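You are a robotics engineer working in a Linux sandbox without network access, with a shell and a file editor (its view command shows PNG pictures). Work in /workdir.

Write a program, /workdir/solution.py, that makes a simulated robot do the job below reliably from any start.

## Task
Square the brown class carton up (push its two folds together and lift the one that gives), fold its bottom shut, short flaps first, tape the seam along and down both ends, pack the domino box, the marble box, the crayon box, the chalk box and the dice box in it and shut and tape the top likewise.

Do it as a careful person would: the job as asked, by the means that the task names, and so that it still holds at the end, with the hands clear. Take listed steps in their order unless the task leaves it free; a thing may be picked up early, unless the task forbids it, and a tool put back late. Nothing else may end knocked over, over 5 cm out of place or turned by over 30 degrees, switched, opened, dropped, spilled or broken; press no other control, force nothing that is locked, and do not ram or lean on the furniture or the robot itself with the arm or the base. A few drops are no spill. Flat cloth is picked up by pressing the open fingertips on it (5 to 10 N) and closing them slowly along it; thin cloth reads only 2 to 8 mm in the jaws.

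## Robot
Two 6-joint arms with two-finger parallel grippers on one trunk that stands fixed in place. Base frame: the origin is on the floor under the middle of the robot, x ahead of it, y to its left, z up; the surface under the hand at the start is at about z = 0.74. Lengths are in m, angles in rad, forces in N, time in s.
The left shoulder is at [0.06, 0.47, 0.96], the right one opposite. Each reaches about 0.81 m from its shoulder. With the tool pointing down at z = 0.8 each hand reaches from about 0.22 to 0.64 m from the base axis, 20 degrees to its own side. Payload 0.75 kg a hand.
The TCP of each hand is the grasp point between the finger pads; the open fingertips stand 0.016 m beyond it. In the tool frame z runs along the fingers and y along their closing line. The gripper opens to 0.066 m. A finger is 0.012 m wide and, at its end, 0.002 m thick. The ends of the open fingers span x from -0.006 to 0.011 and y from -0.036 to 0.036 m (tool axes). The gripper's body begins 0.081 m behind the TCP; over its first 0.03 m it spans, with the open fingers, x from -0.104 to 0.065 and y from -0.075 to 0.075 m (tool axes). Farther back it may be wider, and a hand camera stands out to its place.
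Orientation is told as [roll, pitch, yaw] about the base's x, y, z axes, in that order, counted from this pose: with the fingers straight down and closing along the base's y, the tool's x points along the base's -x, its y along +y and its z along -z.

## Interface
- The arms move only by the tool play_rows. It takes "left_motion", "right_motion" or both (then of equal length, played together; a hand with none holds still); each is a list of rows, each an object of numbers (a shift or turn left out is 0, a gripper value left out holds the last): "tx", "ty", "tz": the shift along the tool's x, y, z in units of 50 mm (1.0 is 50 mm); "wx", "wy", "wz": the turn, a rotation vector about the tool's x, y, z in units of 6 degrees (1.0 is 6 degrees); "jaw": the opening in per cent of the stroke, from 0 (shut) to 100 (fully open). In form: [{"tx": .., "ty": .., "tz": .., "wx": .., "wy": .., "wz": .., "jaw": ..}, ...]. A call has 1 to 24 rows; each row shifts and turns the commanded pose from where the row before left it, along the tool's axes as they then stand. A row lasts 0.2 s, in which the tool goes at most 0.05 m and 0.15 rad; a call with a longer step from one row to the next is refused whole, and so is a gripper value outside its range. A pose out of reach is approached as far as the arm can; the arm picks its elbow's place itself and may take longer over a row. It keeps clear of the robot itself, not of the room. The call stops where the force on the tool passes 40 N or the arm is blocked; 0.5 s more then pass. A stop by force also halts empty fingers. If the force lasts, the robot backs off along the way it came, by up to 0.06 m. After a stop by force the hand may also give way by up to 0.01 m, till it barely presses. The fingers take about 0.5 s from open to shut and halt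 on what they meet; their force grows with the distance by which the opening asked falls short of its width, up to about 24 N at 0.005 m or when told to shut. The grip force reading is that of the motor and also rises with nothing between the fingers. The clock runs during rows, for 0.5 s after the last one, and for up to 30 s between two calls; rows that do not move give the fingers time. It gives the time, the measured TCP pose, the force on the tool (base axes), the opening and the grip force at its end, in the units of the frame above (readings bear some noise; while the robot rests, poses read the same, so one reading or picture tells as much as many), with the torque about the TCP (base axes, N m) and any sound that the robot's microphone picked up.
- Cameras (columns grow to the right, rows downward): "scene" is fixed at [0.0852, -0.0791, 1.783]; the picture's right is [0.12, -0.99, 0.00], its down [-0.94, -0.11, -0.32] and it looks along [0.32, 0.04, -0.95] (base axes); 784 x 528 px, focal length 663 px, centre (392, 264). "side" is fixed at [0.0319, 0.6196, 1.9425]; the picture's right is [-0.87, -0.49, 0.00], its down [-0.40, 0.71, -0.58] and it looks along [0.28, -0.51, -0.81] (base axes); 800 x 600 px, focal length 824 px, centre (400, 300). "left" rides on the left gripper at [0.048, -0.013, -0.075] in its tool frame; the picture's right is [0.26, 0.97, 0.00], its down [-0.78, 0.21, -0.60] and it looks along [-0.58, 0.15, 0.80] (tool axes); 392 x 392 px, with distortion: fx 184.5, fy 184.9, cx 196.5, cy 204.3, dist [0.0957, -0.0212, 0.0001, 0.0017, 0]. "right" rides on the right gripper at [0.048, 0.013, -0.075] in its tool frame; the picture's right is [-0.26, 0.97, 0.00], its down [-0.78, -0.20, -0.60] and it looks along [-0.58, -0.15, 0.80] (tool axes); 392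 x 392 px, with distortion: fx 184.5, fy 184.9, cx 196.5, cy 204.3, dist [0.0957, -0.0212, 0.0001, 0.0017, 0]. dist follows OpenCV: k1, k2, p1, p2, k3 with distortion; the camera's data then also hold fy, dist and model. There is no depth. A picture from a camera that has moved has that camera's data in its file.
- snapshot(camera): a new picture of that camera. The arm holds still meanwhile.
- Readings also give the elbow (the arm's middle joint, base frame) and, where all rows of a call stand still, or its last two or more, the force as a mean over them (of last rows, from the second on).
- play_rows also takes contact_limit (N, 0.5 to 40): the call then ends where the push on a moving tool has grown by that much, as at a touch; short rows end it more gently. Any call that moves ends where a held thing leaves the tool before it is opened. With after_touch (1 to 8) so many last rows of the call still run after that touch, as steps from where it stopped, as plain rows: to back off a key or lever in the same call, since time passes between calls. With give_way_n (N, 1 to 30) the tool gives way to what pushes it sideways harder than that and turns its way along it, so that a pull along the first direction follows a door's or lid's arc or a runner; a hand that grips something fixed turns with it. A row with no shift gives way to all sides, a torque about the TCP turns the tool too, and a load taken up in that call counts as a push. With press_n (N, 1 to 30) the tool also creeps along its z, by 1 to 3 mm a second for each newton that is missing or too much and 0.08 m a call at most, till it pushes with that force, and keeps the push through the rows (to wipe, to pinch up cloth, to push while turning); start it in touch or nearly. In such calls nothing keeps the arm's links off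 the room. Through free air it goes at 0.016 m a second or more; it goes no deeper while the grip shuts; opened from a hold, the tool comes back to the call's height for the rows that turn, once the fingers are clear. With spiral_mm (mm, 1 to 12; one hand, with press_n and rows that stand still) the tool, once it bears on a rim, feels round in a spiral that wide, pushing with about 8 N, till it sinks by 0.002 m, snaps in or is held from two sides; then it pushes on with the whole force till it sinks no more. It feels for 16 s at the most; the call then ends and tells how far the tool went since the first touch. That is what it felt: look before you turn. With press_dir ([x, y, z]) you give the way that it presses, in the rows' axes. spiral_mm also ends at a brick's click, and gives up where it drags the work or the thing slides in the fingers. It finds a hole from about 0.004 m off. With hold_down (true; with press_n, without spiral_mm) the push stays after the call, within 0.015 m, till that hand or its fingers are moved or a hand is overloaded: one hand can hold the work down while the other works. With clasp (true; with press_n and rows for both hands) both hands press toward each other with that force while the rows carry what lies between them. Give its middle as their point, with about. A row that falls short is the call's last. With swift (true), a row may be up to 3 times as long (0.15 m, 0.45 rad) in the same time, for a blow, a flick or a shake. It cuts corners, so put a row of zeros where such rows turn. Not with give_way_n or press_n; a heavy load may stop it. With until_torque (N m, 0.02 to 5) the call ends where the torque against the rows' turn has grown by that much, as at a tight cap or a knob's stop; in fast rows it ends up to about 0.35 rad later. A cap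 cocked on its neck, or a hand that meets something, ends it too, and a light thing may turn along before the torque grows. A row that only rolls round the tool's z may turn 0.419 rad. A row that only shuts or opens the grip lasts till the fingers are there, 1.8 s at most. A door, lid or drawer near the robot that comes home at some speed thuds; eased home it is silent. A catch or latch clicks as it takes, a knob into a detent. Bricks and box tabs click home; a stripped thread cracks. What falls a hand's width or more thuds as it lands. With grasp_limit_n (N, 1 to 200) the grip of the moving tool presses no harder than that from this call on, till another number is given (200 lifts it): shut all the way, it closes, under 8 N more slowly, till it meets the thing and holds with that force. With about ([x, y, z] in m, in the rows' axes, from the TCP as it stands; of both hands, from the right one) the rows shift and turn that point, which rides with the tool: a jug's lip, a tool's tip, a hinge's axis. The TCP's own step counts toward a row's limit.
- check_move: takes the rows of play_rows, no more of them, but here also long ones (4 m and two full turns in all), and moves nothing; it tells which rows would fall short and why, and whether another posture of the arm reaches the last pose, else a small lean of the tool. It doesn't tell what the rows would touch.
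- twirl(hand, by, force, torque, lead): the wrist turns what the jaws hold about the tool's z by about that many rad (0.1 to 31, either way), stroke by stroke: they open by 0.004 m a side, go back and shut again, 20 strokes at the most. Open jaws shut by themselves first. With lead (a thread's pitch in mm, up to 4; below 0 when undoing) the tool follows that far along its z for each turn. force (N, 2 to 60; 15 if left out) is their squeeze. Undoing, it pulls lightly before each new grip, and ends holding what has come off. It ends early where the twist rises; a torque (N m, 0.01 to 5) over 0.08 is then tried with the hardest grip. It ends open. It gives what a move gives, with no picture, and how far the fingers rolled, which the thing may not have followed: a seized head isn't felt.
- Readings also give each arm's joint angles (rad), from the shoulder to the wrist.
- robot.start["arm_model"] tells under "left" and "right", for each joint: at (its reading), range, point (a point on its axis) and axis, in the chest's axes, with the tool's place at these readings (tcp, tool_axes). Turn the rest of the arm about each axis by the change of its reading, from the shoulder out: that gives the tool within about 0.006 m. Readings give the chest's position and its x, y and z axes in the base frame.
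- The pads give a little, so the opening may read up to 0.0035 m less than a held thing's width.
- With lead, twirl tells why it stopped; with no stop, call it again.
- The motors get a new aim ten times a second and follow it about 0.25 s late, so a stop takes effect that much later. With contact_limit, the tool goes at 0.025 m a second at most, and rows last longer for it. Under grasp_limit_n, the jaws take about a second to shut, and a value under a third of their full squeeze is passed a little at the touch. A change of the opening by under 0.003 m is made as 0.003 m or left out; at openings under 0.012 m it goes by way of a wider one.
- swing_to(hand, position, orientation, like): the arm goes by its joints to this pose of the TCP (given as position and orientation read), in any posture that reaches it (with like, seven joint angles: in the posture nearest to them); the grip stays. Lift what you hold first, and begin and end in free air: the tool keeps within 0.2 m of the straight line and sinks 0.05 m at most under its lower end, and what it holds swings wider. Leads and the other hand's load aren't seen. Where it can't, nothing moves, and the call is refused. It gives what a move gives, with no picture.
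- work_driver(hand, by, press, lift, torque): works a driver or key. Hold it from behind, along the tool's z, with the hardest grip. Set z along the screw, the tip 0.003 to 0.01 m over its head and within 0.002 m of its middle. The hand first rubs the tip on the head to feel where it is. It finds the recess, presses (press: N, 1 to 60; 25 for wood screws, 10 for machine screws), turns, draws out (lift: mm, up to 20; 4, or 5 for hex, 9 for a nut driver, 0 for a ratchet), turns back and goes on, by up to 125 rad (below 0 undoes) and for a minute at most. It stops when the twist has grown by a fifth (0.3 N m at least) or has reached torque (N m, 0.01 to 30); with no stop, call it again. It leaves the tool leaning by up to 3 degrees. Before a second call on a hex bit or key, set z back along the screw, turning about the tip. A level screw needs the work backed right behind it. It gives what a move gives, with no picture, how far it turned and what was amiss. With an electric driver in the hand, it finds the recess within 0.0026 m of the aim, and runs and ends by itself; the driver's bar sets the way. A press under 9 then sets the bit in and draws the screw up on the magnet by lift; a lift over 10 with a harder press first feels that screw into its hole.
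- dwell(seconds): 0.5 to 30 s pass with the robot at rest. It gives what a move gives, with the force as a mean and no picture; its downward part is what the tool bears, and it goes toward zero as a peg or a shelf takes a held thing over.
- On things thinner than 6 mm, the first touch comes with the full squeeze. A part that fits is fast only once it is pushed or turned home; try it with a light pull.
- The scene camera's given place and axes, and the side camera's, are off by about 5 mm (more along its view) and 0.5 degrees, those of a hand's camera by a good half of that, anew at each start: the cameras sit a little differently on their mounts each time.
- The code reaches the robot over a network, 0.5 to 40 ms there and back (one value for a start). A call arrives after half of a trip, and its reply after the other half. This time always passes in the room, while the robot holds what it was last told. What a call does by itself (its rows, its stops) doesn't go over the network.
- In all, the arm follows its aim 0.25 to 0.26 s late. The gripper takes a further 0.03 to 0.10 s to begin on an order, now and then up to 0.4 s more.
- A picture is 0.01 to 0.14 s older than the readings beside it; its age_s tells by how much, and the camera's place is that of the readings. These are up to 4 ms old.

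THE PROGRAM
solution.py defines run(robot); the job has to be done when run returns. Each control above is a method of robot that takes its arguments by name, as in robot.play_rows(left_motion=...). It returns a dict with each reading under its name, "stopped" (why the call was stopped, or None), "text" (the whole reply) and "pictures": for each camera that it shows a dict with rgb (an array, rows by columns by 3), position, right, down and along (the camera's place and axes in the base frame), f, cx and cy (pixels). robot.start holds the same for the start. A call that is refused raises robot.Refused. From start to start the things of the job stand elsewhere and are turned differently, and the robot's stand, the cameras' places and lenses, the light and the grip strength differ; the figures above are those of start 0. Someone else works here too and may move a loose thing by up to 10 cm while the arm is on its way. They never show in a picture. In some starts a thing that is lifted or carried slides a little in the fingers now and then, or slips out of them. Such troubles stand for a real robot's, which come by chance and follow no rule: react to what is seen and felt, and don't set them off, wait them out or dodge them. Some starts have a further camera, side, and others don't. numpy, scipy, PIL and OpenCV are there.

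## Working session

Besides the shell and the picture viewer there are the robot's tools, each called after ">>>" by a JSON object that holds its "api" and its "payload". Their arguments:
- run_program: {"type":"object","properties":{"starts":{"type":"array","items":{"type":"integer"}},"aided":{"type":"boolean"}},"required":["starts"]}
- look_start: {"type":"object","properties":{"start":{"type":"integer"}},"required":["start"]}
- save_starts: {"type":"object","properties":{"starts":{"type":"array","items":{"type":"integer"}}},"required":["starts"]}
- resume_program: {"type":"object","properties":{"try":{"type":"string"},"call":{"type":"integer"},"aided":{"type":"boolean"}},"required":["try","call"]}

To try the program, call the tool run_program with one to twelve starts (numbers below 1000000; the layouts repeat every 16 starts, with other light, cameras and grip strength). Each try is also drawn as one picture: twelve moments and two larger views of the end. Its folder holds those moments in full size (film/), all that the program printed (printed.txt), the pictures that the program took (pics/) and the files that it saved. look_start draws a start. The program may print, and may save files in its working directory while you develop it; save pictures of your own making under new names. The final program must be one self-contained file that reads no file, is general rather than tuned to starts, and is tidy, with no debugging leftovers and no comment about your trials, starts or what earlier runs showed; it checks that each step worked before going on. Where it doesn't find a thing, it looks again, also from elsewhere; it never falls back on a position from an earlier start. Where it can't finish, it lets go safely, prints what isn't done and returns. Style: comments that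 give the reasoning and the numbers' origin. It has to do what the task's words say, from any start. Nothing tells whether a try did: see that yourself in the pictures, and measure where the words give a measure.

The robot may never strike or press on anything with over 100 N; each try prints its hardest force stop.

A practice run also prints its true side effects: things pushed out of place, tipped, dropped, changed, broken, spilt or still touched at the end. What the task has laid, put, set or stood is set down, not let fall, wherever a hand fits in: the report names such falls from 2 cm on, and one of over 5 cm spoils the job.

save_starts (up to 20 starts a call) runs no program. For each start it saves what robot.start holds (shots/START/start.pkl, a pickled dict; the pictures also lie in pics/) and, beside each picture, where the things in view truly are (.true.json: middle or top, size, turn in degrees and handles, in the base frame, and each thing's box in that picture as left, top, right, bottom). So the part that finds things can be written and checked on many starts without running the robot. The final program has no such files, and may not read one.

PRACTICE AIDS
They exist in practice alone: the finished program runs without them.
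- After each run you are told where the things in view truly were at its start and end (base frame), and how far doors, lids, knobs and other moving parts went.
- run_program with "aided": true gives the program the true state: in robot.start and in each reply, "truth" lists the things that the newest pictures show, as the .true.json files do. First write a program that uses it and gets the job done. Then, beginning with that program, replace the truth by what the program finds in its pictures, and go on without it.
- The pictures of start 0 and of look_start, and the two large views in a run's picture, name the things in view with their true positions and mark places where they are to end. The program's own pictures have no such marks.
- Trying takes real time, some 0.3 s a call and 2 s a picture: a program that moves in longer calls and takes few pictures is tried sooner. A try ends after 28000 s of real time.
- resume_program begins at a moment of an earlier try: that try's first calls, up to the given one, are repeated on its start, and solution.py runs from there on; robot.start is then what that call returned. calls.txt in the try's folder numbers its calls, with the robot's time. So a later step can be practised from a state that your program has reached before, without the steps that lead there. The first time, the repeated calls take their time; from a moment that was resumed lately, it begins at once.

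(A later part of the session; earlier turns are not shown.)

```bash
cd /workdir; cat src/00_head.py src/10_arms.py
```

```text
"""Square up a carton, shut and tape its bottom, pack five boxes in it, and shut and tape its top."""
import itertools
from dataclasses import dataclass, field, replace
from functools import cached_property, partial

import cv2
import numpy as np
from scipy.optimize import least_squares
from scipy.spatial.transform import Rotation

# ---------------------------------------------------------------- geometry
# Lengths are in m and angles in degrees, except for joints (rad). A pose is (TCP, tool axes as columns).
X, Y, Z = np.eye(3)
HANDS = ('left', 'right')
TABLE = 0.74
TIP = 0.016          # the fingertips stand this far beyond the TCP
STROKE = 0.066       # the widest opening


class Snag(Exception):
    """A step cannot be planned or did not go as planned."""


def sin(deg):
    return np.sin(np.radians(deg))


def cos(deg):
    return np.cos(np.radians(deg))


def unit(v):
    return np.asarray(v, float) / np.linalg.norm(v)


def way(deg):
    """The level direction at this bearing from the base's x."""
    return np.array([cos(deg), sin(deg), 0.0])


def bearing(v):
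    return np.degrees(np.arctan2(v[1], v[0]))


def level(v):
    return np.array([v[0], v[1], 0.0])


def near_angle(deg, ref, period=360):
    return ref + (deg - ref + period / 2) % period - period / 2


def turn(axis, deg):
    k = np.cross(np.eye(3), unit(axis))
    return np.eye(3) + sin(deg) * k + (1 - cos(deg)) * k @ k


CUBE = np.array(list(itertools.product((-0.5, 0.5), repeat=3)))
CIRCLE = np.array([way(deg) for deg in range(0, 360, 30)])


def cuboid(middle, yaw, size):
    return middle + (CUBE * size) @ turn(Z, yaw).T


def lean(toward, deg):
    """The tool's z when the hand's body leans this way from upright."""
    return -Z * cos(deg) - unit(toward) * sin(deg)


def frame(z, x):
    """Tool axes with this z, and x (the hand camera's side) as near to the given way as can be."""
    z = unit(z)
    x = unit(x - z * (z @ x))
    return np.column_stack([x, np.cross(z, x), z])


def tip_at(point, axes, side=0.0):
    """The pose that puts a fingertip, `side` from the middle along the tool's y, at this point."""
    return point - axes[:, 2] * TIP - axes[:, 1] * side, axes


def shifted(pose, by):
    return pose[0] + by, pose[1]


def backed(pose, by):
    return shifted(pose, -by * pose[1][:, 2])


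def between(a, b, part):
    twist = Rotation.from_matrix(a[1].T @ b[1]).as_rotvec()
    return a[0] + (b[0] - a[0]) * part, a[1] @ Rotation.from_rotvec(twist * part).as_matrix()


def rows_needed(a, b, step):
    """A row turns by 4 rad for each metre of its step, and stays under the robot's limit of 0.15 rad."""
    angle = np.arccos(np.clip((np.trace(a[1].T @ b[1]) - 1) / 2, -1, 1))
    return int(max(1, np.ceil(np.linalg.norm(b[0] - a[0]) / step), np.ceil(angle / np.clip(4 * step, 0.05, 0.14))))


# ---------------------------------------------------------------- the arm's kinematics
# Link lengths and joint ranges as robot.start["arm_model"] gives them; the third of the seven joints is fixed.
SHOULDER = {'left': np.array([0.06, 0.47, 0.96]), 'right': np.array([0.06, -0.47, 0.96])}
MIRROR = {'left': -1.0, 'right': 1.0}
ELBOW = np.array([0.06, 0.0, 0.3])
UPPER_ARM, FOREARM, WRIST_TO_TCP = np.linalg.norm(ELBOW), 0.3, 0.2
ELBOW_SET = np.arctan2(ELBOW[0], ELBOW[2])
JOINT_LOW = np.array([-3.054, -1.815, 0.035, -3.054, -1.8326, -3.054])
JOINT_HIGH = np.array([3.054, 1.2217, 3.1067, 3.054, 2.199, 3.054])
TOOL_IN_WRIST = np.array([[0, 0, 1.0], [0, 1, 0], [-1, 0, 0]])
TOOL_DOWN = np.diag([-1.0, 1, -1])


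def spin(axis, rad):
    c, s, i, j = np.cos(rad), np.sin(rad), (axis + 1) % 3, (axis + 2) % 3
    m = np.eye(3)
    m[i, i], m[i, j], m[j, i], m[j, j] = c, -s, s, c
    return m


def forward(hand, q):
    s = MIRROR[hand]
    upper = spin(2, s * q[0]) @ spin(1, q[1])
    fore = upper @ spin(1, q[2] - np.pi / 2)
    axes = fore @ spin(0, s * q[3]) @ spin(1, q[4]) @ spin(0, s * q[5]) @ TOOL_IN_WRIST
    return SHOULDER[hand] + upper @ ELBOW + fore[:, 0] * FOREARM + axes[:, 2] * WRIST_TO_TCP, axes


def inverse(hand, pose, near=None):
    """The joints for a pose, whatever their ranges, or None. Without `near` the wrist is not flipped over."""
    s, d = MIRROR[hand], pose[0] - pose[1][:, 2] * WRIST_TO_TCP - SHOULDER[hand]
    far = np.linalg.norm(d)
    if not 0.05 < far < UPPER_ARM + FOREARM - 0.001:
        return None
    yaw = np.arctan2(d[1], d[0])
    pitch = np.arctan2(np.hypot(d[0], d[1]), d[2]) - ELBOW_SET - np.arccos(
        (UPPER_ARM ** 2 + far ** 2 - FOREARM ** 2) / (2 * UPPER_ARM * far))
    bend = np.pi + ELBOW_SET - np.arccos((UPPER_ARM ** 2 + FOREARM ** 2 - far ** 2) / (2 * UPPER_ARM * FOREARM))
    m = (spin(2, yaw) @ spin(1, pitch + bend - np.pi / 2)).T @ pose[1] @ TOOL_IN_WRIST.T
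    both = [np.array([s * yaw, pitch, bend, s * np.arctan2(k * m[1, 0], -k * m[2, 0]),
                      k * np.arccos(np.clip(m[0, 0], -1, 1)), s * np.arctan2(k * m[0, 1], k * m[0, 2])]) for k in (1, -1)]
    if near is None:
        return both[0]
    return min((near_angle(q, near, 2 * np.pi) for q in both), key=lambda q: np.abs(q - near).sum())


def reach(hand, poses):
    """The room (m) that is left to the arm along these poses: to full stretch, to being folded up against its
    own shoulder and to the joints' ends (0.1 rad counts as 0.02 m). Below zero, it cannot do them."""
    room, q = 1.0, None
    for pose in poses:
        far = np.linalg.norm(pose[0] - pose[1][:, 2] * WRIST_TO_TCP - SHOULDER[hand])
        room = min(room, 0.602 - far, far - 0.145)
        q = inverse(hand, pose, q)
        if q is not None:
            room = min(room, 0.2 * min((q - JOINT_LOW).min(), (JOINT_HIGH - q).min(), abs(q[4]) - 0.25))
    return room


def hand_points(pose, opening):
    """Points on the hull of the gripper: fingers, rail, both cameras and wrist housing (sizes from its data sheet)."""
    w, rail = opening / 2, 0.075
    finger = [(x * back / 0.08, w + 0.002 + 0.45 * back, TIP - back) for back in (0, 0.015, 0.03, 0.045, 0.06, 0.08) for x in (-0.018, 0.018)]
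    half = finger + [(0.025, rail, -0.083), (-0.025, rail, -0.083), (0.025, rail, -0.11), (-0.025, rail, -0.11),
                     (0.062, 0.02, -0.072), (0.062, 0.02, -0.11), (-0.06, 0.022, -0.085), (-0.104, 0.022, -0.088),
                     (-0.104, 0.022, -0.125), (0.03, 0.03, -0.16), (-0.03, 0.03, -0.16), (0.03, 0.03, -0.22), (-0.03, 0.03, -0.22)]
    return pose[0] + np.vstack([half, np.multiply(half, (1, -1, 1))]) @ pose[1].T


class Arms:
    """Moves the two arms. The joints are soft, so each hand has an aim (where the tool is to be) and a bias
    (how far beyond the aim the motors are sent), which grows with what the readings show to be missing.
    All poses are true ones, in which the joints' offsets are allowed for, except for what is read and sent."""

    def __init__(self, robot):
        self.robot, self.reply, self.sounds = robot, robot.start, []
        self.sent, self.aim, self.bias = {}, {}, {}
        self.jaw = {hand: 100 for hand in HANDS}
        self.offsets = {hand: np.zeros(6) for hand in HANDS}
        for hand in HANDS:
            self.sent[hand] = self.read_pose(hand)
            self.yield_up(hand)

    def read_pose(self, hand):
        axes = Rotation.from_euler('xyz', self.reply[hand + '_orientation']).as_matrix() @ TOOL_DOWN
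        return np.array(self.reply[hand + '_position']), axes

    def joints(self, hand):
        return np.array(self.reply[hand + '_joint angles'])[[0, 1, 3, 4, 5, 6]] + self.offsets[hand]

    def pose(self, hand):
        return forward(hand, self.joints(hand))

    def force(self, hand):
        return np.array(self.reply[hand + '_contact_force'])

    def width(self, hand):
        return self.reply[hand + '_grip_width']

    def missing(self, hand):
        return self.aim[hand][0] - self.pose(hand)[0]

    def call(self, name, **arguments):
        try:
            reply = getattr(self.robot, name)(**arguments)
        except self.robot.Refused as refusal:
            raise Snag(str(refusal)) from refusal
        if 'left_position' in reply:
            self.reply = reply
        for line in reply['text'].splitlines():
            if line.startswith('heard:'):
                self.sounds += [word.strip() for word in line[len('heard:'):].split(',')]
        return reply

    def wait(self, seconds):
        self.call('dwell', seconds=seconds)

    def yield_up(self, hand):
        """Aim at where the tool is: the next move takes the load off it."""
        self.aim[hand], self.bias[hand] = self.pose(hand), (np.zeros(3), np.eye(3))

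    def command(self, hand, pose):
        """What to send for the pose with the bias on it, or with as much of the bias as the arm can reach."""
        shift, twist = self.bias[hand]
        full = pose[0] + shift, twist @ pose[1]
        for part in (1, 0.75, 0.5, 0.25, 0):
            joints = inverse(hand, between(pose, full, part))
            if joints is not None:
                return forward(hand, joints - self.offsets[hand])
        raise Snag(f'the {hand} arm does not reach {pose[0].round(2)}')

    def follow(self, paths, jaws=None, step=0.03, **options):
        """Take each hand through its poses (the same number for both), in straight lines of `step` a row."""
        rows, last = {hand: [] for hand in paths}, dict(self.sent)
        for poses in zip(*paths.values()):
            goals = {hand: self.command(hand, pose) for hand, pose in zip(paths, poses)}
            count = max(rows_needed(last[hand], goal, step) for hand, goal in goals.items())
            for hand, goal in goals.items():
                rows[hand] += [between(last[hand], goal, (i + 1) / count) for i in range(count)]
                last[hand] = goal
        for first in range(0, len(next(iter(rows.values()))), 24):
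            self.play({hand: rows[hand][first:first + 24] for hand in paths}, jaws or {}, options)
        for hand in paths:
            self.aim[hand] = paths[hand][-1]

    def play(self, rows, jaws, options):
        motions, ends = {}, {}
        for hand, poses in rows.items():
            motion = motions[hand + '_motion'] = []
            for (p0, r0), (p1, r1) in zip([self.sent[hand]] + poses, poses):
                twist = Rotation.from_matrix(r0.T @ r1).as_rotvec(degrees=True) / 6
                motion.append(dict(zip(('tx', 'ty', 'tz', 'wx', 'wy', 'wz'), map(float, [*r0.T @ (p1 - p0) / 0.05, *twist]))))
            if hand in jaws:
                motion[0]['jaw'] = self.jaw[hand] = float(jaws[hand])
            ends[hand] = poses[-1]
        reply = self.call('play_rows', **motions, **options)
        self.sent.update(ends)
        short = [hand for hand in rows if hand + ' hand out of reach' in reply['text']]
        if reply['stopped'] or short:
            # The robot then counts on from where the tool is; after a stop by force it does so for both hands.
            for hand in HANDS if 'force' in (reply['stopped'] or '') else short or rows:
                self.sent[hand] = self.read_pose(hand)
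                self.yield_up(hand)
            raise Snag(reply['stopped'] or f'the {short[0]} arm fell short of its pose')

    def go(self, hand, pose, jaw=None, **options):
        self.follow({hand: [pose]}, None if jaw is None else {hand: jaw}, **options)

    def shift(self, hand, by, **options):
        self.go(hand, shifted(self.aim[hand], by), **options)

    def grip(self, jaws):
        self.follow({hand: [self.aim[hand]] for hand in jaws}, jaws)

    def let_go(self, jaws):
        """Take the load off first, or the hands would spring away as the fingers open."""
        for hand in jaws:
            self.yield_up(hand)
        self.follow({hand: [self.aim[hand]] for hand in jaws}, step=0.01)
        self.grip(jaws)

    def correct(self, hand, free=None, gain=0.8, limit=0.045):
        """Add what is missing to the bias, but not along `free`, the way in which the hand bears on something."""
        shift, twist = self.bias[hand]
        error = self.missing(hand)
        if free is not None:
            error = error - free * (free @ error)
        shift = shift + gain * error
        off = Rotation.from_matrix(self.aim[hand][1] @ self.pose(hand)[1].T).as_rotvec()
        twist = (Rotation.from_rotvec(gain * off) * Rotation.from_matrix(twist)).as_rotvec()
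        self.bias[hand] = (shift * min(1, limit / (np.linalg.norm(shift) + 1e-9)),
                           Rotation.from_rotvec(twist * min(1, 0.12 / (np.linalg.norm(twist) + 1e-9))).as_matrix())
        return np.linalg.norm(error)

    def settle(self, *hands, tolerance=0.003, rounds=4, free=None, limit=0.045):
        """Creep onto the aim. Returns how far the worse hand still is from it."""
        for done in range(rounds + 1):
            before = dict(self.bias)
            error = max([self.correct(hand, free, limit=limit) for hand in hands])
            if error < tolerance or done == rounds:
                self.bias = before
                return error
            self.follow({hand: [self.aim[hand]] for hand in hands}, step=0.01)

    def track(self, poses_at, values, pieces=1, step=0.012, free=None, limit=0.045):
        """Follow {hand: pose} = poses_at(value) through the values under load, correcting after each piece."""
        for piece in np.array_split(np.asarray(values, float), pieces):
            poses = [poses_at(value) for value in piece]
            self.follow({hand: [p[hand] for p in poses] for hand in poses[0]}, step=step)
            for hand in poses[0]:
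                self.correct(hand, free, limit=limit)

    def press(self, hand, newtons, limit=0.055):
        """Send the hand on downward until it reads this force; a stretched arm gives about 2 mm a newton."""
        for _ in range(7):
            lack = newtons - self.force(hand)[2]
            shift, twist = self.bias[hand]
            if self.missing(hand)[2] > 0.015:
                raise Snag(f'there is nothing under the {hand} hand to press on')
            if lack < 1 or shift[2] <= -limit:
                return
            self.bias[hand] = shift - Z * min(0.0018 * lack, 0.012), twist
            self.go(hand, self.aim[hand], step=0.006)

    def touch_down(self, *hands):
        """Sink onto what is just below. Friction in the joints is steady on the way, so a rise in force is the touch."""
        self.follow({hand: [shifted(self.aim[hand], -0.006 * Z)] for hand in hands}, step=0.006)
        free = {hand: self.force(hand)[2] for hand in hands}
        for _ in range(12):
            sinking = [hand for hand in hands if self.force(hand)[2] - free[hand] < 3]
            if not sinking:
                return
            self.follow({hand: [shifted(self.aim[hand], -0.003 * Z)] for hand in sinking})
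        raise Snag('nothing was felt under the hand')

    def travel(self, goals, jaws=None, step=0.045):
        """Through free air, joint by joint (which keeps to the joints' ranges), never below the straight line."""
        paths = {}
        for hand, goal in goals.items():
            self.bias[hand] = np.zeros(3), np.eye(3)
            start, end = inverse(hand, self.sent[hand], self.joints(hand)), inverse(hand, goal)
            if end is None:
                raise Snag(f'the {hand} arm does not reach {goal[0].round(2)}')
            paths[hand] = (self.joints(hand) if start is None else start + self.offsets[hand]), end
        count = int(np.ceil(max(np.abs(b - a).max() for a, b in paths.values()) / 0.11)) + 1
        for hand, (start, end) in paths.items():
            paths[hand] = []
            for part in np.arange(1, count + 1) / count:
                pose = forward(hand, start + (end - start) * part)
                raised = shifted(pose, Z * max(0, between(forward(hand, start), goals[hand], part)[0][2] - pose[0][2]))
                paths[hand].append(raised if reach(hand, [raised]) > 0 else pose)
        self.follow(paths, jaws, step)
        self.aim.update(goals)
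```

```bash
cd /workdir; cat src/20_things.py src/30_poses.py
```

```text
# ---------------------------------------------------------------- the things of the job
# The carton, between the middles of its walls; its flaps are a little shorter than half its width.
LENGTH, WIDTH, WALL, FLAP = 0.243, 0.174, 0.101, 0.083
RIM_ON_FLAPS = TABLE + FLAP + WALL + 0.003     # height of the upper hinges while it stands on its lower flaps
RIM_ON_BOTTOM = TABLE + WALL + 0.005           # and while it stands on its shut bottom
FLOOR = TABLE + 0.009                         # the shut bottom is two layers of card
ENDS, SIDES = ('left', 'right'), ('near', 'far')
# What shows of it as it lies flat (the short flaps, the long flaps, the walls): from and to along it, half depth, height at left.
FLAT_FACES = (-0.118, 0.051, 0.135, 0.008), (0.051, 0.289, 0.1375, 0.014), (-0.1215, 0.293, 0.05, 0.009)
BOXES = {'domino': (0.115, 0.05, 0.036), 'marble': (0.075, 0.054, 0.038), 'crayon': (0.095, 0.055, 0.028),
         'chalk': (0.088, 0.052, 0.026), 'dice': (0.07, 0.044, 0.032)}
BOARD = (0.24, 0.26, 0.009)


@dataclass
class Block:
    """Something that stands on the table; `top` is the middle of its top face."""
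    top: np.ndarray
    yaw: float
    length: float
    width: float
    height: float = 0.0

    def shape(self):
        return [cuboid(self.top - Z * self.height / 2, self.yaw, (self.length, self.width, self.height))]

    def footprint(self):
        return outline(self.shape()[0][[0, 2, 6, 4]], 5)

    def distance(self, points):
        local = (points - self.top) @ turn(Z, self.yaw)
        out = np.column_stack([np.abs(local[:, :2]) - (self.length / 2, self.width / 2), local[:, 2]])
        return (np.linalg.norm(np.maximum(out, 0), axis=1) + np.minimum(out.max(axis=1), 0)).min()


# The work stays between the deck that the arms stand on and the distance at which they no longer reach the table.
BOUNDS = {'deck': Block(np.array([0.0, 0.0, 0.835]), 0, 0.4, 2), 'beyond': Block(np.array([0.84, 0.0, 1.1]), 0, 0.4, 2)}


def outline(corners, count=10):
    """Points along the edges of a polygon."""
    corners = np.asarray(corners)
    return np.concatenate(np.linspace(corners, np.roll(corners, 1, axis=0), count, endpoint=False))


@dataclass
class Blank:
    """The carton as it lies: flat, or opened to a tube by `corner`. `middle` is the middle of the long wall on
    the table, u runs along that wall to the right fold, and `ahead` from the bottom flaps to the top flaps."""
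    middle: np.ndarray
    yaw: float
    corner: float = 0.0

    @property
    def u(self):
        return way(self.yaw)

    @property
    def ahead(self):
        return way(self.yaw + 90)

    def at(self, u, ahead=0.0, z=0.0):
        return self.middle + u * self.u + ahead * self.ahead + Z * (TABLE + z)

    def footprint(self):
        left, right, deep = -LENGTH / 2, LENGTH / 2 + WIDTH, WALL / 2 + FLAP
        return outline([self.at(left, -deep), self.at(right, -deep), self.at(right, deep), self.at(left, deep)], 16)

    def shape(self):
        if self.corner == 0:
            return [np.array([self.at(u, side * deep, z) for u, z in ((left, low), (right, 0.014)) for side in (-1, 1)])
                    for left, right, deep, low in FLAT_FACES]
        return [np.array([self.at(end * LENGTH / 2 + up * cos(self.corner), side * (WALL / 2 + FLAP + 0.002), 0.003 + up * sin(self.corner))
                          for end in (-1, 1) for up in (0, WIDTH) for side in (-1, 1)])]


@dataclass
class Carton:
    """The carton as it stands. u runs from its left end to its right end, n from its near side to its far side.
    `flaps` holds how far each upper flap leans in from upright."""
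    middle: np.ndarray
    yaw: float
    rim: float
    corner: float = 90.0
    flaps: dict = field(default_factory=lambda: dict.fromkeys(ENDS + SIDES, 0.0))

    @property
    def u(self):
        return way(self.yaw)

    @property
    def n(self):
        return way(self.yaw + 90)

    def at(self, u, n=0.0, z=0.0):
        return self.middle + u * self.u + n * self.n + Z * (self.rim + z)

    def hinge(self, wall):
        """The middle of a flap's hinge, the way out of the carton there and the hinge's direction."""
        across, sign = way(self.yaw + self.corner), 1 if wall in ('right', 'far') else -1
        if wall in ENDS:      # the short flaps hang a card's thickness lower, to go under the long ones
            return self.at(sign * LENGTH / 2, z=-0.004), sign * np.cross(across, Z), across
        return self.at(0) + sign * WIDTH / 2 * across, sign * self.n, self.u

    def on_flap(self, wall, angle, radius, along=0.0, off=0.0):
        """A point of a flap bent in by `angle`, lifted off its outer face by `off`."""
        hinge, out, axis = self.hinge(wall)
        return hinge + along * axis + radius * (Z * cos(angle) - out * sin(angle)) + off * (out * cos(angle) + Z * sin(angle))

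    def corners(self):
        across = WIDTH / 2 * way(self.yaw + self.corner)
        return np.array([self.at(u * LENGTH / 2) + n * across for u, n in ((-1, -1), (1, -1), (1, 1), (-1, 1))])

    def edge(self, wall, radius):
        """The line across an upper flap at this distance from its hinge."""
        half = (WIDTH if wall in ENDS else LENGTH) / 2 - 0.003
        return self.on_flap(wall, self.flaps[wall], radius) + np.outer((-half, half), self.hinge(wall)[2])

    def shape(self):
        """Each wall down to the table, the upper flaps, and the bottom once that is shut."""
        upper = self.corners()
        lower = upper + Z * (TABLE - self.rim)
        walls = [np.array([upper[i], upper[i - 1], lower[i], lower[i - 1]]) for i in range(4)]
        flaps = [np.vstack([self.edge(wall, 0), self.edge(wall, FLAP)]) for wall in self.flaps]
        return walls + flaps + [lower] * (self.rim < RIM_ON_FLAPS - 0.04)

    def pose(self):
        return self.at(0, z=-WALL / 2), turn(Z, self.yaw)

    def edge_toward(self, direction, height):
        """The upright edge that lies most nearly this way, in the axes of the pose."""
        local = direction @ turn(Z, self.yaw)
        return np.array([np.copysign(LENGTH / 2, local[0]), np.copysign(WIDTH / 2, local[1]), height])

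    def footprint(self):
        return outline(self.corners() + Z * (TABLE - self.rim))

    def block(self):
        """The room that it takes with its flaps up and spread."""
        return Block(self.at(0, z=FLAP), self.yaw, LENGTH + 0.02, WIDTH + 0.05)

    def holds(self, place):
        return all(np.abs((place - self.middle) @ turn(Z, self.yaw))[:2] < (LENGTH / 2, WIDTH / 2))

    def toward(self, goal, part):
        def mix(a, b):
            return a + part * (b - a)
        return Carton(mix(self.middle, goal.middle), mix(self.yaw, goal.yaw), mix(self.rim, goal.rim),
                      mix(self.corner, goal.corner), {wall: mix(self.flaps[wall], goal.flaps[wall]) for wall in goal.flaps})

    def nearby(self, reach=0.06, swing=20):
        """This carton at places around its own, the nearest first."""
        shifts, turns = np.arange(-reach, reach + 0.001, 0.01), np.arange(-swing, swing + 1, 5)
        grid = sorted(itertools.product(shifts, shifts, turns), key=lambda g: np.hypot(g[0], g[1]) + abs(g[2]) / 500)
        return (replace(self, middle=self.middle + (x, y, 0), yaw=self.yaw + yaw) for x, y, yaw in grid)


def half_turned(carton):
    """The same shut carton with its ends' names swapped."""
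    return replace(carton, yaw=carton.yaw - 180)


# The tape gun in its own axes (along the handle to the head, to the reel's side, across), from its roller's middle.
GUN_HANDLE, GUN_REEL = np.array([-0.235, 0.034, 0.0]), np.array([-0.106, 0.058, 0.0])
GUN_THICK, REEL_RADIUS, ROLLER_RADIUS = 0.058, 0.053, 0.013
# The hand takes the handle close behind the reel, leaning back so that its body clears the reel.
GUN_GRIP, GUN_GRIP_AXES = GUN_HANDLE + (0.038, 0.0, -0.01), frame(lean(-X, 46), X)


@dataclass
class Gun:
    """The tape gun as it lies on its side."""
    handle: np.ndarray
    yaw: float

    def pose(self):
        return self.handle - turn(Z, self.yaw) @ GUN_HANDLE, turn(Z, self.yaw)

    def shape(self):
        """Its blue parts: the handle and the reel's hub."""
        roller, axes = self.pose()
        hub = roller + axes @ GUN_REEL + Z * 0.027
        return [cuboid(self.handle + 0.005 * axes[:, 0], self.yaw, (0.13, 0.022, 0.028)), hub + 0.037 * CIRCLE]

    def blocks(self):
        roller, axes = self.pose()
        top = Z * GUN_THICK / 2
        return {'gun': Block(roller + axes @ (-0.145, 0.02, 0) + top, self.yaw, 0.31, 0.05, GUN_THICK),
                'reel': Block(roller + axes @ GUN_REEL + top, self.yaw, 2 * REEL_RADIUS, 2 * REEL_RADIUS, GUN_THICK)}


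def holding(gun_pose):
    """The pose of the hand that holds the gun in this pose."""
    return gun_pose[0] + gun_pose[1] @ GUN_GRIP, gun_pose[1] @ GUN_GRIP_AXES


def held(hand_pose):
    """The pose of the gun that the hand holds in this pose."""
    axes = hand_pose[1] @ GUN_GRIP_AXES.T
    return hand_pose[0] - axes @ GUN_GRIP, axes


# ---------------------------------------------------------------- where the hands go
PARKED = {'left': (np.array([0.22, 0.55, 1.12]), TOOL_DOWN), 'right': (np.array([0.22, -0.62, 1.12]), TOOL_DOWN)}
ROOM = 0.025         # room that is enough, in reach and around things: more than the arms' and cameras' errors
FINGER = STROKE / 2


def roomiest(options, room, what, enough=ROOM, least=0.0):
    """The first option that leaves enough room, or else the one that leaves most."""
    best, most = None, least
    for option in options:
        found = room(option, most)
        if found >= enough:
            return option
        if found > most:
            best, most = option, found
    if best is None:
        raise Snag(f'there is no room to {what}')
    return best


def least_of(rooms, floor):
    """The least of some rooms, which are worked out only while the result can still beat `floor`."""
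    least = np.inf
    for room in rooms:
        least = min(least, room)
        if least <= floor:
            break
    return least


def stop_pose(blank, ahead, corner=0):
    """Shut fingers on the table at the left fold. As the wall there rises they climb it and then lean back, so
    that the hand clears both the wall and the goods behind it."""
    z = 0.055 * np.clip((corner - 30) / 35, 0, 1)
    point = blank.at(-LENGTH / 2 - 0.012 + z * cos(corner) / sin(max(corner, 30)), ahead, z)
    return tip_at(point, frame(lean(-blank.u, max(20, corner - 52)), -blank.ahead))


def lifter_pose(blank, corner, radius=WIDTH):
    """Open fingers side by side at the right fold, which rises on an arc as the carton opens to `corner`."""
    point = blank.at(LENGTH / 2 + radius * cos(corner) + 0.018, z=radius * sin(corner))
    return tip_at(point, frame(lean(blank.u, 15), blank.u))


def pinch_pose(carton, side, along, tilt, angle):
    """Fingers astride a long flap that stands at `angle`, the hand tilted in its plane toward the right end."""
    point = carton.on_flap(side, angle, FLAP - 0.02, along)
    up = unit(point - carton.on_flap(side, angle, 0, along))
    return point, frame(-up * cos(tilt) - carton.u * sin(tilt), -carton.u)


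def haul_poses(carton):
    """Each hand holds a long flap toward its own shoulder. The left one has to lean, and stays 2 cm over the short flap."""
    return {'left': pinch_pose(carton, 'far', -0.06, -42, carton.flaps['far']),
            'right': pinch_pose(carton, 'near', 0.085, 5, carton.flaps['near'])}


def end_pusher_pose(carton, end, angle):
    """The fingertips of the hand of that end behind its short flap."""
    body = lean(-carton.u, 40) if end == 'left' else lean(carton.u, 5)
    return tip_at(carton.on_flap(end, angle, 0.062, off=0.007), frame(body, -carton.u))


def span_pose(carton, z):
    """Open fingers that hold both short flaps down, leaning out of the way of the far flap and the left hand."""
    axes = frame(-Z - 0.4 * carton.u + 0.18 * carton.n, -carton.n)
    return tip_at(carton.at(-0.052, -0.012, z), axes, FINGER * np.sign(axes[:, 1] @ -carton.u))


def folder_pose(carton, angle):
    """The left hand's hold on the far flap, tilted so far that the hand passes the left end as it folds the flap."""
    return pinch_pose(carton, 'far', -0.095, -62, angle)


def side_pusher_pose(carton, angle):
    """One open finger behind the near flap; the other passes over it and comes down on the far flap."""
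    axes = turn(carton.u, 25 * np.clip(1 - angle / 85, 0, 1)) @ frame(lean(carton.u, 10), -carton.u)
    # While the flap is upright the push is level and tends to shove the carton, so it acts near the free edge.
    radius = np.interp(angle, (0, 35, 85), (0.066, 0.074, WIDTH / 2 - FINGER + 0.002))
    return tip_at(carton.on_flap('near', angle, radius, 0.015, 0.004), axes, FINGER * np.sign(axes[:, 1] @ -carton.n))


def straddle_pose(carton):
    """One finger on each long flap, with the seam between them, at the left end and leaning away from the gun."""
    return tip_at(carton.at(-0.09, z=0.001), frame(lean(-carton.u, 45), -carton.u))


def anchor_pose(carton, angle):
    """Shut fingers on the far flap, leaning away from the seam so that the other hand passes."""
    out = unit(carton.n - 0.7 * carton.u)
    return tip_at(carton.on_flap('far', angle, 0.056, -0.05, 0.001), frame(lean(out, 48), carton.n))


def end_viewing_pose(carton, skew):
    """Upright beyond the right end, with the camera, which looks in between the fingers, on the outside."""
    return carton.at(LENGTH / 2 + 0.08, z=0.07), frame(-Z, way(carton.yaw + skew))


def box_grip(box, toward, pitch, camera, tilt=0):
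    """Fingers across a box, their tips 19 mm under its top. The hand leans by `pitch` toward one end (1 or -1),
    which leaves the box level, and by `tilt` to the side. `camera` is 1 with the camera toward that end, or else -1."""
    along = toward * way(box.yaw)
    return tip_at(box.top - 0.019 * Z, turn(along, tilt) @ frame(lean(along, pitch), camera * along))


# Toward which end and which side of the carton each box goes. Boxes of like height lie side by side, so that the
# finger between them clears the first one's edge. There is no room left on the floor for the dice box.
SLOTS = {'domino': (-1, -1), 'marble': (-1, 1), 'crayon': (1, 1), 'chalk': (1, -1), 'dice': (1, 1)}
ALOFT = 0.15            # a box that is carried so high passes over the others even when it swings and the arm sags
PACKING_PITCH = 16      # the hand leans away from the carton's end by this, for its camera to pass the short flap


def slot(carton, name):
    """A box in its place in the carton: 12 mm from the end wall, or on the crayon box."""
    (end, side), (length, width, height) = SLOTS[name], BOXES[name]
    u, n, floor = LENGTH / 2 - 0.014 - length / 2, 0.018 + width / 2, FLOOR
    if name == 'dice':
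        u, n, floor = 0.052, 0.018 + BOXES['crayon'][1] / 2, FLOOR + BOXES['crayon'][2]
    return Block(carton.at(end * u, side * n, floor + height - carton.rim), carton.yaw, length, width, height)


def stowing(carton, name):
    """The hand's way from above the flaps to a box's place. Its fingers widen to 0.15 m, so that it can be upright only
    in the middle of the carton: as it sinks and moves out to the wall, it rolls about the box's inner lower edge."""
    (end, side), box = SLOTS[name], slot(carton, name)
    point, axes = box_grip(box, -end, PACKING_PITCH, -1)
    edge, poses = box.top - box.height * Z - side * box.width / 2 * carton.n, []
    for height, tilt, inward in (0.215, 2, 1), (0.11, 4, 0.8), (0.07, 12, 0.4), (0.045, 18, 0.12), (0, 21, 0):
        roll = turn(carton.u, side * tilt * (0.75 if name == 'dice' else 1))
        away = inward * (0.3 * level(carton.middle - box.top) + 0.7 * (carton.middle - box.top) @ carton.n * carton.n)
        poses.append((edge + roll @ (point - edge) + away + Z * max(0, FLOOR + height - edge[2], 0.4 * height), roll @ axes))
    return poses


@dataclass
class Clasp:
    """Open fingers round an upright edge of the carton, which centres itself between them; on a flat wall they would
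    slip. `edge` is the place held, in the carton's own axes. The hand's body stands up from the level by `pitch`, with
    the camera above (1) or below (-1), and turns toward its own shoulder by up to `give`."""
    hand: str
    edge: np.ndarray
    pitch: float
    camera: int
    give: float = 0.0

    @property
    def out(self):
        return unit(level(self.edge))

    def pose(self, box, squeeze):
        middle, axes = box
        split = unit(np.sign(level(self.edge)))
        skew = np.clip(0.4 * near_angle(bearing(SHOULDER[self.hand] - middle - axes @ self.edge) - bearing(axes @ split), 0), -self.give, self.give)
        out = turn(Z, skew) @ split
        # As the carton rolls over, the pitch goes through zero, so that the hand's body is the upper part again.
        side, pitch = turn(out, -skew) @ Z, self.pitch * axes[2, 2]
        # The fingertips span a right angle, so their middle is half the opening from the edge (less their own width).
        tips = self.edge - turn(Z, -skew) @ split * (FINGER - 0.006) - self.out * squeeze
        point, tool = tip_at(tips, frame(-out * cos(pitch) - side * sin(pitch), self.camera * side))
        return middle + axes @ point, axes @ tool


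def gun_pose(carton, place, tilt):
    """The gun upright with its roller at place = (u, n, z), the handle raised by `tilt` from the left end."""
    along = carton.u * cos(tilt) - Z * sin(tilt)
    return carton.at(*place), np.column_stack([along, np.cross(-carton.n, along), -carton.n])
```

```bash
cd /workdir; cat src/35_tape.py; cat dev/tail.py; cat dev/build.py; cat dev/sn.sh dev/mv.sh
```

```text
# ---------------------------------------------------------------- taping
@dataclass
class Face:
    """A face of the carton that takes tape, in the carton's (u, n, z). The tilt is one at which the roller alone
    touches it. The tape takes from about 5 N on, and the squeeze is how far the soft arm has to be sent in for that.
    Under that load the arm gives way across the seam by the drift."""
    origin: np.ndarray
    along: np.ndarray
    out: np.ndarray
    tilt: float
    squeeze: float
    drift: float

    def place(self, along, side, off):
        return self.origin + along * self.along + side * Y + (ROLLER_RADIUS + off) * self.out


TOP, END = Face(np.zeros(3), X, Z, 66, 0.024, 0.008), Face(LENGTH / 2 * X, Z, X, 135, 0.021, -0.005)
RIP_EVERY = 0.02       # the reel is heard each time that this much tape has been laid on the seam


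class Taper:
    """Rolls tape onto the seam. The roller is 0.2 m from the fingers and so up to 0.02 m from where it is read,
    while the tape takes only within 0.013 m of the seam. So it goes by ear: the reel rips only while tape is laid.
    The roller is never steered under load, for 2 N across it turn the gun in the fingers."""

    def __init__(self, arms, carton):
        self.arms, self.carton = arms, carton
        self.top, self.handle = replace(TOP), arms.width('right')
        self.place, self.tilt = np.array([0.07, 0, 0.1]), self.top.tilt       # where the roller is sent
        self.side = 0.011        # how far beside the seam the roller reads when it is on it
        self.level = 0.005       # and how high it reads when it is on the top
        self.ripped_at = np.inf  # where along the top the reel was last heard
        self.sag = np.zeros(3)
        arms.travel({'right': holding(gun_pose(carton, self.place, self.tilt))})
        self.move([(np.array([0.07, 0, 0.075]), self.tilt)])
        self.sag = Z * (self.place - self.read())[2]

    def read(self):
        return (held(self.arms.pose('right'))[0] - self.carton.at(0)) @ turn(Z, self.carton.yaw)

    def move(self, stations, step=0.012):
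        """Send the roller on straight lines through these (place, tilt)."""
        poses = []
        for place, tilt in stations:
            for part in np.linspace(0, 1, 2 + int(abs(tilt - self.tilt) / 8))[1:]:
                # Beyond the right end the arm is at full stretch; with the gun less steep the hand stays nearer.
                choice = [holding(gun_pose(self.carton, self.place + part * (place - self.place), self.tilt + part * (tilt - self.tilt) - less))
                          for less in range(0, 25, 2)]
                poses.append(next((pose for pose in choice if reach('right', [pose]) > 0.005), choice[0]))
            self.place, self.tilt = place, tilt
        self.arms.follow({'right': poses}, step=step)

    def fly(self, *stations):
        """Through free air by these (u, z, tilt), reckoned from the top as it was felt."""
        self.move([(np.array([u, self.side, z + self.level]) + self.sag, tilt) for u, z, tilt in stations], step=0.02)

    def rips(self):
        count, self.arms.sounds = self.arms.sounds.count('rip'), []
        return count

    def pried(self):
        """From 7 N or so on, the gun levers the fingers apart, and would next turn in them."""
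        return self.arms.width('right') > self.handle + 0.0016

    def press_on(self, face, along, side, hover=0.015):
        """Returns how far beside `side` the roller has come to bear."""
        goal = face.place(along, side - face.drift, hover) + self.level * Z
        self.move([(goal + self.sag, face.tilt)], step=0.02)
        self.handle = self.arms.width('right')
        for done in range(14):
            if (self.read() - face.place(along, side, 0)) @ face.out < -0.016:
                break       # it has missed the face, or the gun has turned in the fingers
            error = goal - self.read()
            error -= face.out * (error @ face.out)
            lack = face.squeeze - (self.read() + self.sag - self.place) @ face.out
            if lack < 0.003 or self.pried():
                beside = self.read()[1] - side
                face.drift += 0.6 * beside
                if face is self.top:
                    self.level = self.read()[2] - ROLLER_RADIUS
                return beside
            # It gets over its place while it is still free.
            free = lack > 0.7 * face.squeeze
            inward = min(lack, 0.014) if done > 2 or np.linalg.norm(error) < 0.004 or not free else 0
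            self.move([(self.place + 0.7 * error * free - inward * face.out, face.tilt)])
        raise Snag('the roller does not meet the carton')

    def press_true(self, face, along, side, hover=0.015):
        if abs(self.press_on(face, along, side, hover)) > 0.005:
            self.lift(face)
            self.press_on(face, along, side, hover)

    def lift(self, face):
        self.move([(self.place + (face.squeeze + 0.02) * face.out, face.tilt)])

    def roll(self, face, end, step):
        """Roll toward `end`. Yields where the roller is after each step, and whether it has run off an edge."""
        forth, track = np.sign(end - self.read() @ face.along) * face.along, [self.read()] * 2
        while (end * face.along - track[-1]) @ forth > 0:
            if (self.place - self.sag - track[-1]) @ forth > 0.05:
                raise Snag('the roller is caught')
            self.move([(self.place + step * forth, face.tilt)])
            track.append(self.read())
            yield track[-1] @ face.along, (track[-3] - track[-1]) @ face.out > 0.007

    def find_seam(self, near):
        """Dab the top in a row across the seam; the seam is in the middle of the dabs that take. The reel rips only
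        on a new spot, so the row is staggered."""
        sides, taken = {}, []
        for index in sorted(range(-5, 6), key=abs):
            if not taken or index - 1 in taken or index + 1 in taken:
                spot = max(np.clip(near, 0.0, 0.02) + np.array([-0.008, 0.04]), key=lambda spot: abs(spot + 0.008 - self.ripped_at))
                self.rips()
                self.press_on(self.top, spot, self.side + 0.008 * index)
                along, sides[index], _ = self.read()
                if self.rips():
                    taken.append(index)
                    self.ripped_at = along
                note('   dab', spot, index, self.read(), index in taken)
                self.lift(self.top)
        if not taken:
            raise Snag('the tape does not take on the seam')
        self.side = np.mean([sides.get(end + step, sides[end]) for end, out in ((min(taken), -1), (max(taken), 1)) for step in (0, out)])

    def draw(self, start):
        """Lay tape on the top from `start` to the right edge. Where the reel falls silent the roller has left
        the seam: that is found anew, and the gap is done again."""
        for _ in range(4):
            self.press_true(self.top, start, self.side)
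            self.ripped_at = start = self.read()[0]
            whole = True
            for at, off_edge in self.roll(self.top, 0.17, 0.009):
                note('   top', at, self.read(), self.arms.sounds, off_edge, self.arms.force('right'))
                if off_edge and at < LENGTH / 2 - 0.02:
                    raise Snag('the gun has turned in the fingers')
                if off_edge:
                    break
                self.ripped_at = at if self.rips() else self.ripped_at
                # There is more way between two rips while the gun leans into the stroke, and at the edge.
                whole = at - self.ripped_at < (2.6 if at > 0.09 or at - start < 0.05 else 1.8) * RIP_EVERY
                if not whole:
                    break
            self.lift(self.top)
            if whole:
                return
            start = max(start, self.ripped_at - 0.015)
            self.find_seam(start)
        raise Snag('the roller keeps leaving the seam')

    def end(self, higher):
        """Tape the upper half of the right end in one stroke downward; the lower half takes the other side's tape.
        Under the load the gun rocks, so that the roller is some 6 mm lower than it reads."""
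        for aside, harder in (0, 0), (-0.004, 0.004), (-0.014, 0.004), (0.011, 0.004), (0, 0.008):
            face = replace(END, squeeze=END.squeeze + harder)
            self.fly((0.17, 0.05, 95))
            self.rips()
            self.press_true(face, higher - 0.003, self.side + aside, 0.025)
            count = self.rips()
            note('   bite', face.squeeze, face.drift, self.read(), count, self.arms.force('right') @ turn(Z, self.carton.yaw), self.arms.width('right') * 10)
            for at, _ in self.roll(face, self.level - 0.037 - higher, 0.006):
                count += self.rips()
                note('   end', at, self.read(), count, self.arms.force('right') @ turn(Z, self.carton.yaw), self.arms.width('right') * 10)
            self.lift(face)
            self.fly((0.17, 0, 120))
            if count >= 2:
                return
        raise Snag('the tape does not take on the end')


# ================================================================ development only
import os, pickle, time, traceback
np.set_printoptions(precision=3, suppress=True, linewidth=200)
LOG = open('log.txt', 'w', buffering=1)
COUNT = [0]; RAW = open('raw.pkl', 'wb')
def fmt(a):
    if isinstance(a, (float, np.floating)): return '%.3f' % a
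    if isinstance(a, Carton): return 'C(%.3f,%.3f y%.1f c%.0f %s)' % (*a.middle[:2], a.yaw, a.corner, ' '.join('%s%.0f' % (k[0].upper(), v) for k, v in a.flaps.items()))
    if isinstance(a, Clasp): return 'K(%s p%d g%d c%d)' % (a.out[:2].round(), a.pitch, a.give, a.camera)
    if isinstance(a, dict): return fmt(tuple(a.values()))
    if isinstance(a, Blank): return 'B(%.3f,%.3f y%.1f c%.0f)' % (*a.middle[:2], a.yaw, a.corner)
    if isinstance(a, tuple): return '(' + ' '.join(map(fmt, a)) + ')'
    return str(a)
def note(*a): print(COUNT[0], *map(fmt, a), file=LOG)
_call = Arms.call
def call(self, name, **k):
    try: reply = _call(self, name, **k)
    finally: COUNT[0] += 1
    if name == 'snapshot':
        LASTSHOT[0] = reply; os.makedirs('shots', exist_ok=True); p = reply['pictures'][k['camera']]
        cv2.imwrite('shots/%04d_%s.jpg' % (COUNT[0], k['camera']), p['rgb'][..., ::-1], [cv2.IMWRITE_JPEG_QUALITY, 97])
        pickle.dump(dict(picture={a: b for a, b in p.items() if a != 'rgb'}, truth=reply.get('truth'), joints={h: self.joints(h) for h in HANDS}, offsets=self.offsets), open('shots/%04d.pkl' % COUNT[0], 'wb'))
    for l in reply['text'].split('\n'):
        if not l.startswith(('left_', 'right_', 'chest', 'time_s', 'taken', 'left joints allow', 'right joints allow', 'stops so far')) and l: note('  !!', l[:200])
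    return reply
Arms.call = call
_follow = Arms.follow
def follow(self, paths, *a, **k):
    try: _follow(self, paths, *a, **k)
    finally:
        pickle.dump(dict(call=COUNT[0], sent=dict(self.sent), offsets=self.offsets, reply={k: v for k, v in self.reply.items() if k.startswith(('left_', 'right_'))}), RAW); RAW.flush()
        for h in paths:
            p = self.pose(h); note('    ~', h[0], 't=%.1f' % self.reply['time_s'], 'at', p[0], 'miss', ((paths[h][-1][0] - p[0]) * 1000).round().astype(int), 'rot', Rotation.from_matrix(paths[h][-1][1] @ p[1].T).as_rotvec(degrees=True).round().astype(int),
                 'bias', (self.bias[h][0] * 1000).round().astype(int), 'F', self.force(h).round().astype(int), 'w %.4f' % self.width(h), 'q', self.joints(h).round(1))
Arms.follow = follow
Job.note = staticmethod(note)

class Truth:
    "what the truth lists of the newest pictures say"
    def __init__(s, arms): s.arms = arms; s.all = {}; s.take(arms.reply)
    def take(s, r):
        new = {t['name'].replace('brown class carton ', ''): t for t in r.get('truth') or []}; s.all.update(new); return new
    def look(s, cams=('scene', 'side', 'right', 'left'), tag=None):
        T = {}; pics = {}
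        for c in cams:
            if c != cams[0] and len(cams) > 1 and (tag in ('blank', 'goods') or sum('flap' in k for k in T) >= 5 and any('wall' in k for k in T)): break
            try: r = s.arms.call('snapshot', camera=c)
            except Snag: continue
            T.update(s.take(r)); pics[c] = r['pictures'][c]
        if False:
            os.makedirs('looks', exist_ok=True)
            pickle.dump(dict(truth=T, pictures={k: {a: b for a, b in p.items() if a != 'rgb'} for k, p in pics.items()}, call=COUNT[0], tag=tag,
                             poses={h: s.arms.pose(h) for h in HANDS}, widths={h: s.arms.width(h) for h in HANDS}), open('looks/%d.pkl' % COUNT[0], 'wb'))
        return T
    @staticmethod
    def walls(T):
        "centre of each wall and the carton's own axes u (left->right wall) and a (to the top flaps)"
        W = {}; u = a = d = None
        for w in ('front', 'back', 'left', 'right'):
            for e, sg in (('bottom', 1), ('top', -1)):
                t = T.get(f'{w} {e} flap')
                if t:
                    ax = np.array(t['axis'])
                    if w == 'front': u = -sg * ax
                    if w == 'back': u = sg * ax
                    if w == 'left': d = sg * ax
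                    if w == 'right': d = -sg * ax
            t = T.get(w + ' wall')
            if t: a = -np.array(t['axis'])
        if a is None and u is not None and d is not None: a = unit(np.cross(d, u))
        if a is None: return None
        for w in ('front', 'back', 'left', 'right'):
            for e, sg in (('bottom', 1), ('top', -1)):
                t = T.get(f'{w} {e} flap')
                if t: W[w] = np.array(t['pivot']) + sg * a * (0.0505 if w in ('front', 'back') else 0.047)
            t = T.get(w + ' wall')
            if t: W[w] = np.array(t['centre'])
        th = [t['now'] if w != 'back' else 180 - t['now'] for w in ('left', 'right', 'back') for t in [T.get(w + ' wall')] if t]
        th = np.mean(th) if th else np.degrees(np.arccos(np.clip(unit(u) @ unit(d), -1, 1)))
        if 'left' in W and 'right' in W: u = W['right'] - W['left']
        if u is None: u = turn(a, th) @ d
        u = unit(u); d = turn(a, -th) @ u
        off = dict(front=-WIDTH / 2 * d, back=WIDTH / 2 * d, left=-LENGTH / 2 * u, right=LENGTH / 2 * u)
        return np.mean([W[w] - off[w] for w in W], axis=0), u, d, a, th
    def state(s, T, guess=None):
        got = s.walls(T)
        if got is None:
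            t, i = T.get('brown class carton'), T.get('inside')
            if not t and not i: return None
            u = way((t or i)['yaw']); th = getattr(guess, 'corner', 90.0)
            if (t['tilt'] < 45) if t else isinstance(guess, Blank):
                return Blank(level(t['centre'] if t else np.array(i['top']) + 0.0445 * np.cross(Z, u)), bearing(u), th)
            if not t or guess is None: return None
            if u @ way(-45) < 0: u = -u
            d = turn(Z, th) @ u; m = min((level(t['centre']) + k * WIDTH / 2 * d for k in (1, -1)), key=lambda m: np.linalg.norm(m - guess.middle))
            return Carton(m, bearing(u), t['centre'][2] + WALL / 2, th + 0.001, dict.fromkeys(ENDS + SIDES, np.nan))
        m, u, d, a, th = got
        if abs(a[2]) < 0.7: return Blank(level(m - WIDTH / 2 * d), bearing(u), th)
        e = 'bottom' if a[2] < 0 else 'top'; names = dict(left='left', right='right', near='front', far='back')
        if np.cross(u, d)[2] < 0: d = -d; th = 180 - th; names.update(near='back', far='front')
        if u @ way(-45) < 0: u = -u; names = dict(left='right', right='left', near=names['far'], far=names['near'])
        return Carton(level(m), bearing(u), m[2] + WALL / 2, th, {k: T.get(f'{w} {e} flap', {}).get('now', np.nan) for k, w in names.items()})

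def trail(e): return ' < '.join('%s:%d' % (f.name, f.lineno) for f in traceback.extract_tb(e.__traceback__)[::-1] if f.name not in ('follow', 'play', 'go', 'persist'))
def check(self, tag):
    if os.environ.get('DRY'): return
    T = TRUTH[0].look(('scene',), tag=tag); a = self.arms
    try: c = TRUTH[0].state(T, self.carton or self.blank)
    except Exception: c = None
    note('==', tag, 't=%.0f' % a.reply['time_s'], c,
         *['%s miss %s F %s w %.4f' % (h[0], (a.missing(h) * 1000).round().astype(int), a.force(h).round().astype(int), a.width(h)) for h in HANDS if np.linalg.norm(a.aim[h][0] - PARKED[h][0]) > 0.02])
Job.check = check
_fits = Eyes.fits
def fits(self, views, thing, share):
    got = _fits(self, views, thing, share); T = TRUTH[0].take(LASTSHOT[0]) if LASTSHOT[0] else {}
    try: c = TRUTH[0].walls(T) and TRUTH[0].state(T, thing)
    except Exception: c = None
    if c and type(c) is type(thing): note('      truth', c, 'err', ((thing.middle - c.middle)[:2] * 1000).round(), '%.1f' % near_angle(thing.yaw - c.yaw, 0, 180))
    return got
Eyes.fits = fits
LASTSHOT = [None]
TRUTH = [None]

def run(robot):
    job = Job(robot); TRUTH[0] = Truth(job.arms); first = 0
    def state():
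        return dict(job={k: (type(v).__name__, v) for k, v in vars(job).items() if k not in ('arms', 'eyes')}, arms={k: v for k, v in vars(job.arms).items() if k not in ('robot', 'reply')},
                    eyes={k: v for k, v in vars(job.eyes).items() if k not in ('arms', 'things', 'latest')}, reply={k: v for k, v in job.arms.reply.items() if k != 'pictures'}, count=COUNT[0], all=TRUTH[0].all)
    class P(pickle.Pickler):
        def persistent_id(s, o): return (type(o).__name__, vars(o)) if type(o).__name__ in ('Block', 'Blank', 'Carton', 'Gun', 'Camera') else None
    class U(pickle.Unpickler):
        def persistent_load(s, p): o = object.__new__(globals()[p[0]]); vars(o).update(p[1]); return o
    if RESUME:
        first = RESUME[1]; d = U(open('/workdir/runs/%s/state/%d.pkl' % RESUME, 'rb')).load()
        vars(job).update({k: v[1] for k, v in d['job'].items()}); vars(job.arms).update(d['arms']); vars(job.eyes).update(d['eyes']); job.eyes.things = job.things; job.arms.reply = d['reply'] if 'left_position' not in robot.start else robot.start; job.arms.aim.update({h: PARKED[h] for h in HANDS if np.allclose(job.arms.aim[h][0], PARKED[h][0])}); COUNT[0] = d['count']; TRUTH[0].all = d['all']
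    os.makedirs('state', exist_ok=True)
    for i, step in list(enumerate([(s, eval('lambda: '+s,dict(globals(),j=job))) for s in STEPS.split(';')] if STEPS else job.steps()))[0 if STEPS else first:LAST]:
        P(open('state/%d.pkl' % i, 'wb')).dump(state()); note('#### step', i, step[0], 't=%.0f' % job.arms.reply['time_s']); t0 = time.process_time()
        try: job.persist(*step)
        except Exception as e:
            note('FAILED', repr(e), ' < '.join('%s:%d' % (f.name, f.lineno) for f in traceback.extract_tb(e.__traceback__)[::-1])); print('failed', i, repr(e)); return
    P(open('state/%d.pkl' % (i + 1), 'wb')).dump(state()); note('#### end', i + 1)


def true_gun(g, guess):
    "axes of the gun from its centre, handle, yaw and tilt"
    e = np.array(g['centre']) - np.array(g['handles'][0])
    def res(v):
        A = Rotation.from_rotvec(v).as_matrix() @ guess
        return np.r_[(A @ (0.0934, 0.017, 0) - e) / 0.0005, (np.degrees(np.arccos(A[2, 2])) - g['tilt']) / 0.3, near_angle(bearing(A[:, 0]) - g['yaw'], 0) / 0.3 * 0.3, v / 0.3]
    s = least_squares(res, np.zeros(3)); A = Rotation.from_rotvec(s.x).as_matrix() @ guess
    return np.array(g['handles'][0]) - A @ GUN_HANDLE, A, np.degrees(guess.T @ s.x).round(1), s.cost

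def true_roller(taper):
    T = TRUTH[0].look(['side'], tag=None); g = T.get('blue tape gun')
    if not g or not g.get('handles'): T = TRUTH[0].look(['scene']); g = T.get('blue tape gun')
    if not g or not g.get('handles'): return 'unseen'
    c = TRUTH[0].state(T, taper.carton) or taper.carton; A = turn(Z, c.yaw)
    p, R, off, cost = true_gun(g, held(taper.arms.pose('right'))[1]); R = A.T @ R
    return 'true %s tilt %.0f twist/swivel/rock %s axis %s cost %.1f' % ((p - c.at(0)) @ A, np.degrees(np.arctan2(-R[2, 0], R[0, 0])), off, R[:, 2].round(2), cost)



def in_hand(j, tag, cam='right'):
    "the gun's true pose against the one reckoned from the joints, and its roller on the carton"
    T = TRUTH[0].look([cam]); g = T.get('blue tape gun')
    if not g or not g.get('handles'): return note('GUN', tag, 'unseen')
    a = j.arms; p0, R0 = held(a.pose('right')); p, R, off, cost = true_gun(g, R0); c = j.carton; A = turn(Z, c.yaw)
    note('GUN', tag, 'twist/swivel/pry', off, 'grip', ((p + R @ GUN_GRIP - p0 - R0 @ GUN_GRIP) @ R0 * 1000).round(), 'true', ((p - c.at(0)) @ A * 1000).round(), 'read', ((p0 - c.at(0)) @ A * 1000).round(),
         'axis', (A.T @ R[:, 2]).round(2), 'F', (a.force('right') @ A).round(1), 'w %.1f' % (1000 * a.width('right')), 'ff %.0f' % a.reply['right_finger_force'], a.sounds)
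# build.py [run step] [-l last] : src/*.py + dev/tail.py -> solution.py ; prints the call to resume from
import sys,glob,re
a=sys.argv[1:]; last=None
if '-l' in a: i=a.index('-l'); last=int(a[i+1]); del a[i:i+2]
res=None; steps=None
if '-s' in a: i=a.index('-s'); steps=a[i+1]; del a[i:i+2]
if a:
    run=sorted(glob.glob('/workdir/runs/'+a[0]+'*'))[-1].split('/')[-1]; res=(run,int(a[1]))
    for l in open(f'/workdir/runs/{run}/log.txt'):
        if re.match(r'\d+ #### (step|end) %s\b'%a[1],l): print('resume',run,'call',l.split()[0])
s=''.join(open(f).read() for f in sorted(glob.glob('/workdir/src/*.py')))+open('/workdir/dev/tail.py').read()+(open('/workdir/dev/exp.py').read() if steps else '')+f'\nRESUME={res!r}\nLAST={last!r}\nSTEPS={steps!r}\n'
open('/workdir/solution.py','w').write(s); compile(s,'solution.py','exec')
#!/bin/bash
# sn.sh run : last step and snags of each start
for d in runs/$1_*; do echo "--- ${d#runs/} $(grep -E '#### ' $d/log.txt | tail -1 | cut -c1-50)"; grep -E "SNAG|FAILED|!!" $d/log.txt | grep -v -E "heard: (rip|snap)|!! stopped" | sed 's/; the commanded pose is now the measured one//' | cut -c1-${2:-170} | head -10; done
#!/bin/bash
# mv.sh run from to [regex] : short move lines
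awk -v a=$2 -v b=$3 '$1>=a && $1<=b' runs/$1/log.txt | grep -E "${4:-.}" | sed 's/ t=[0-9.]*//; s/rot \[[^]]*\] //; s/  */ /g; s/\[ /[/g' | cut -c1-135
```

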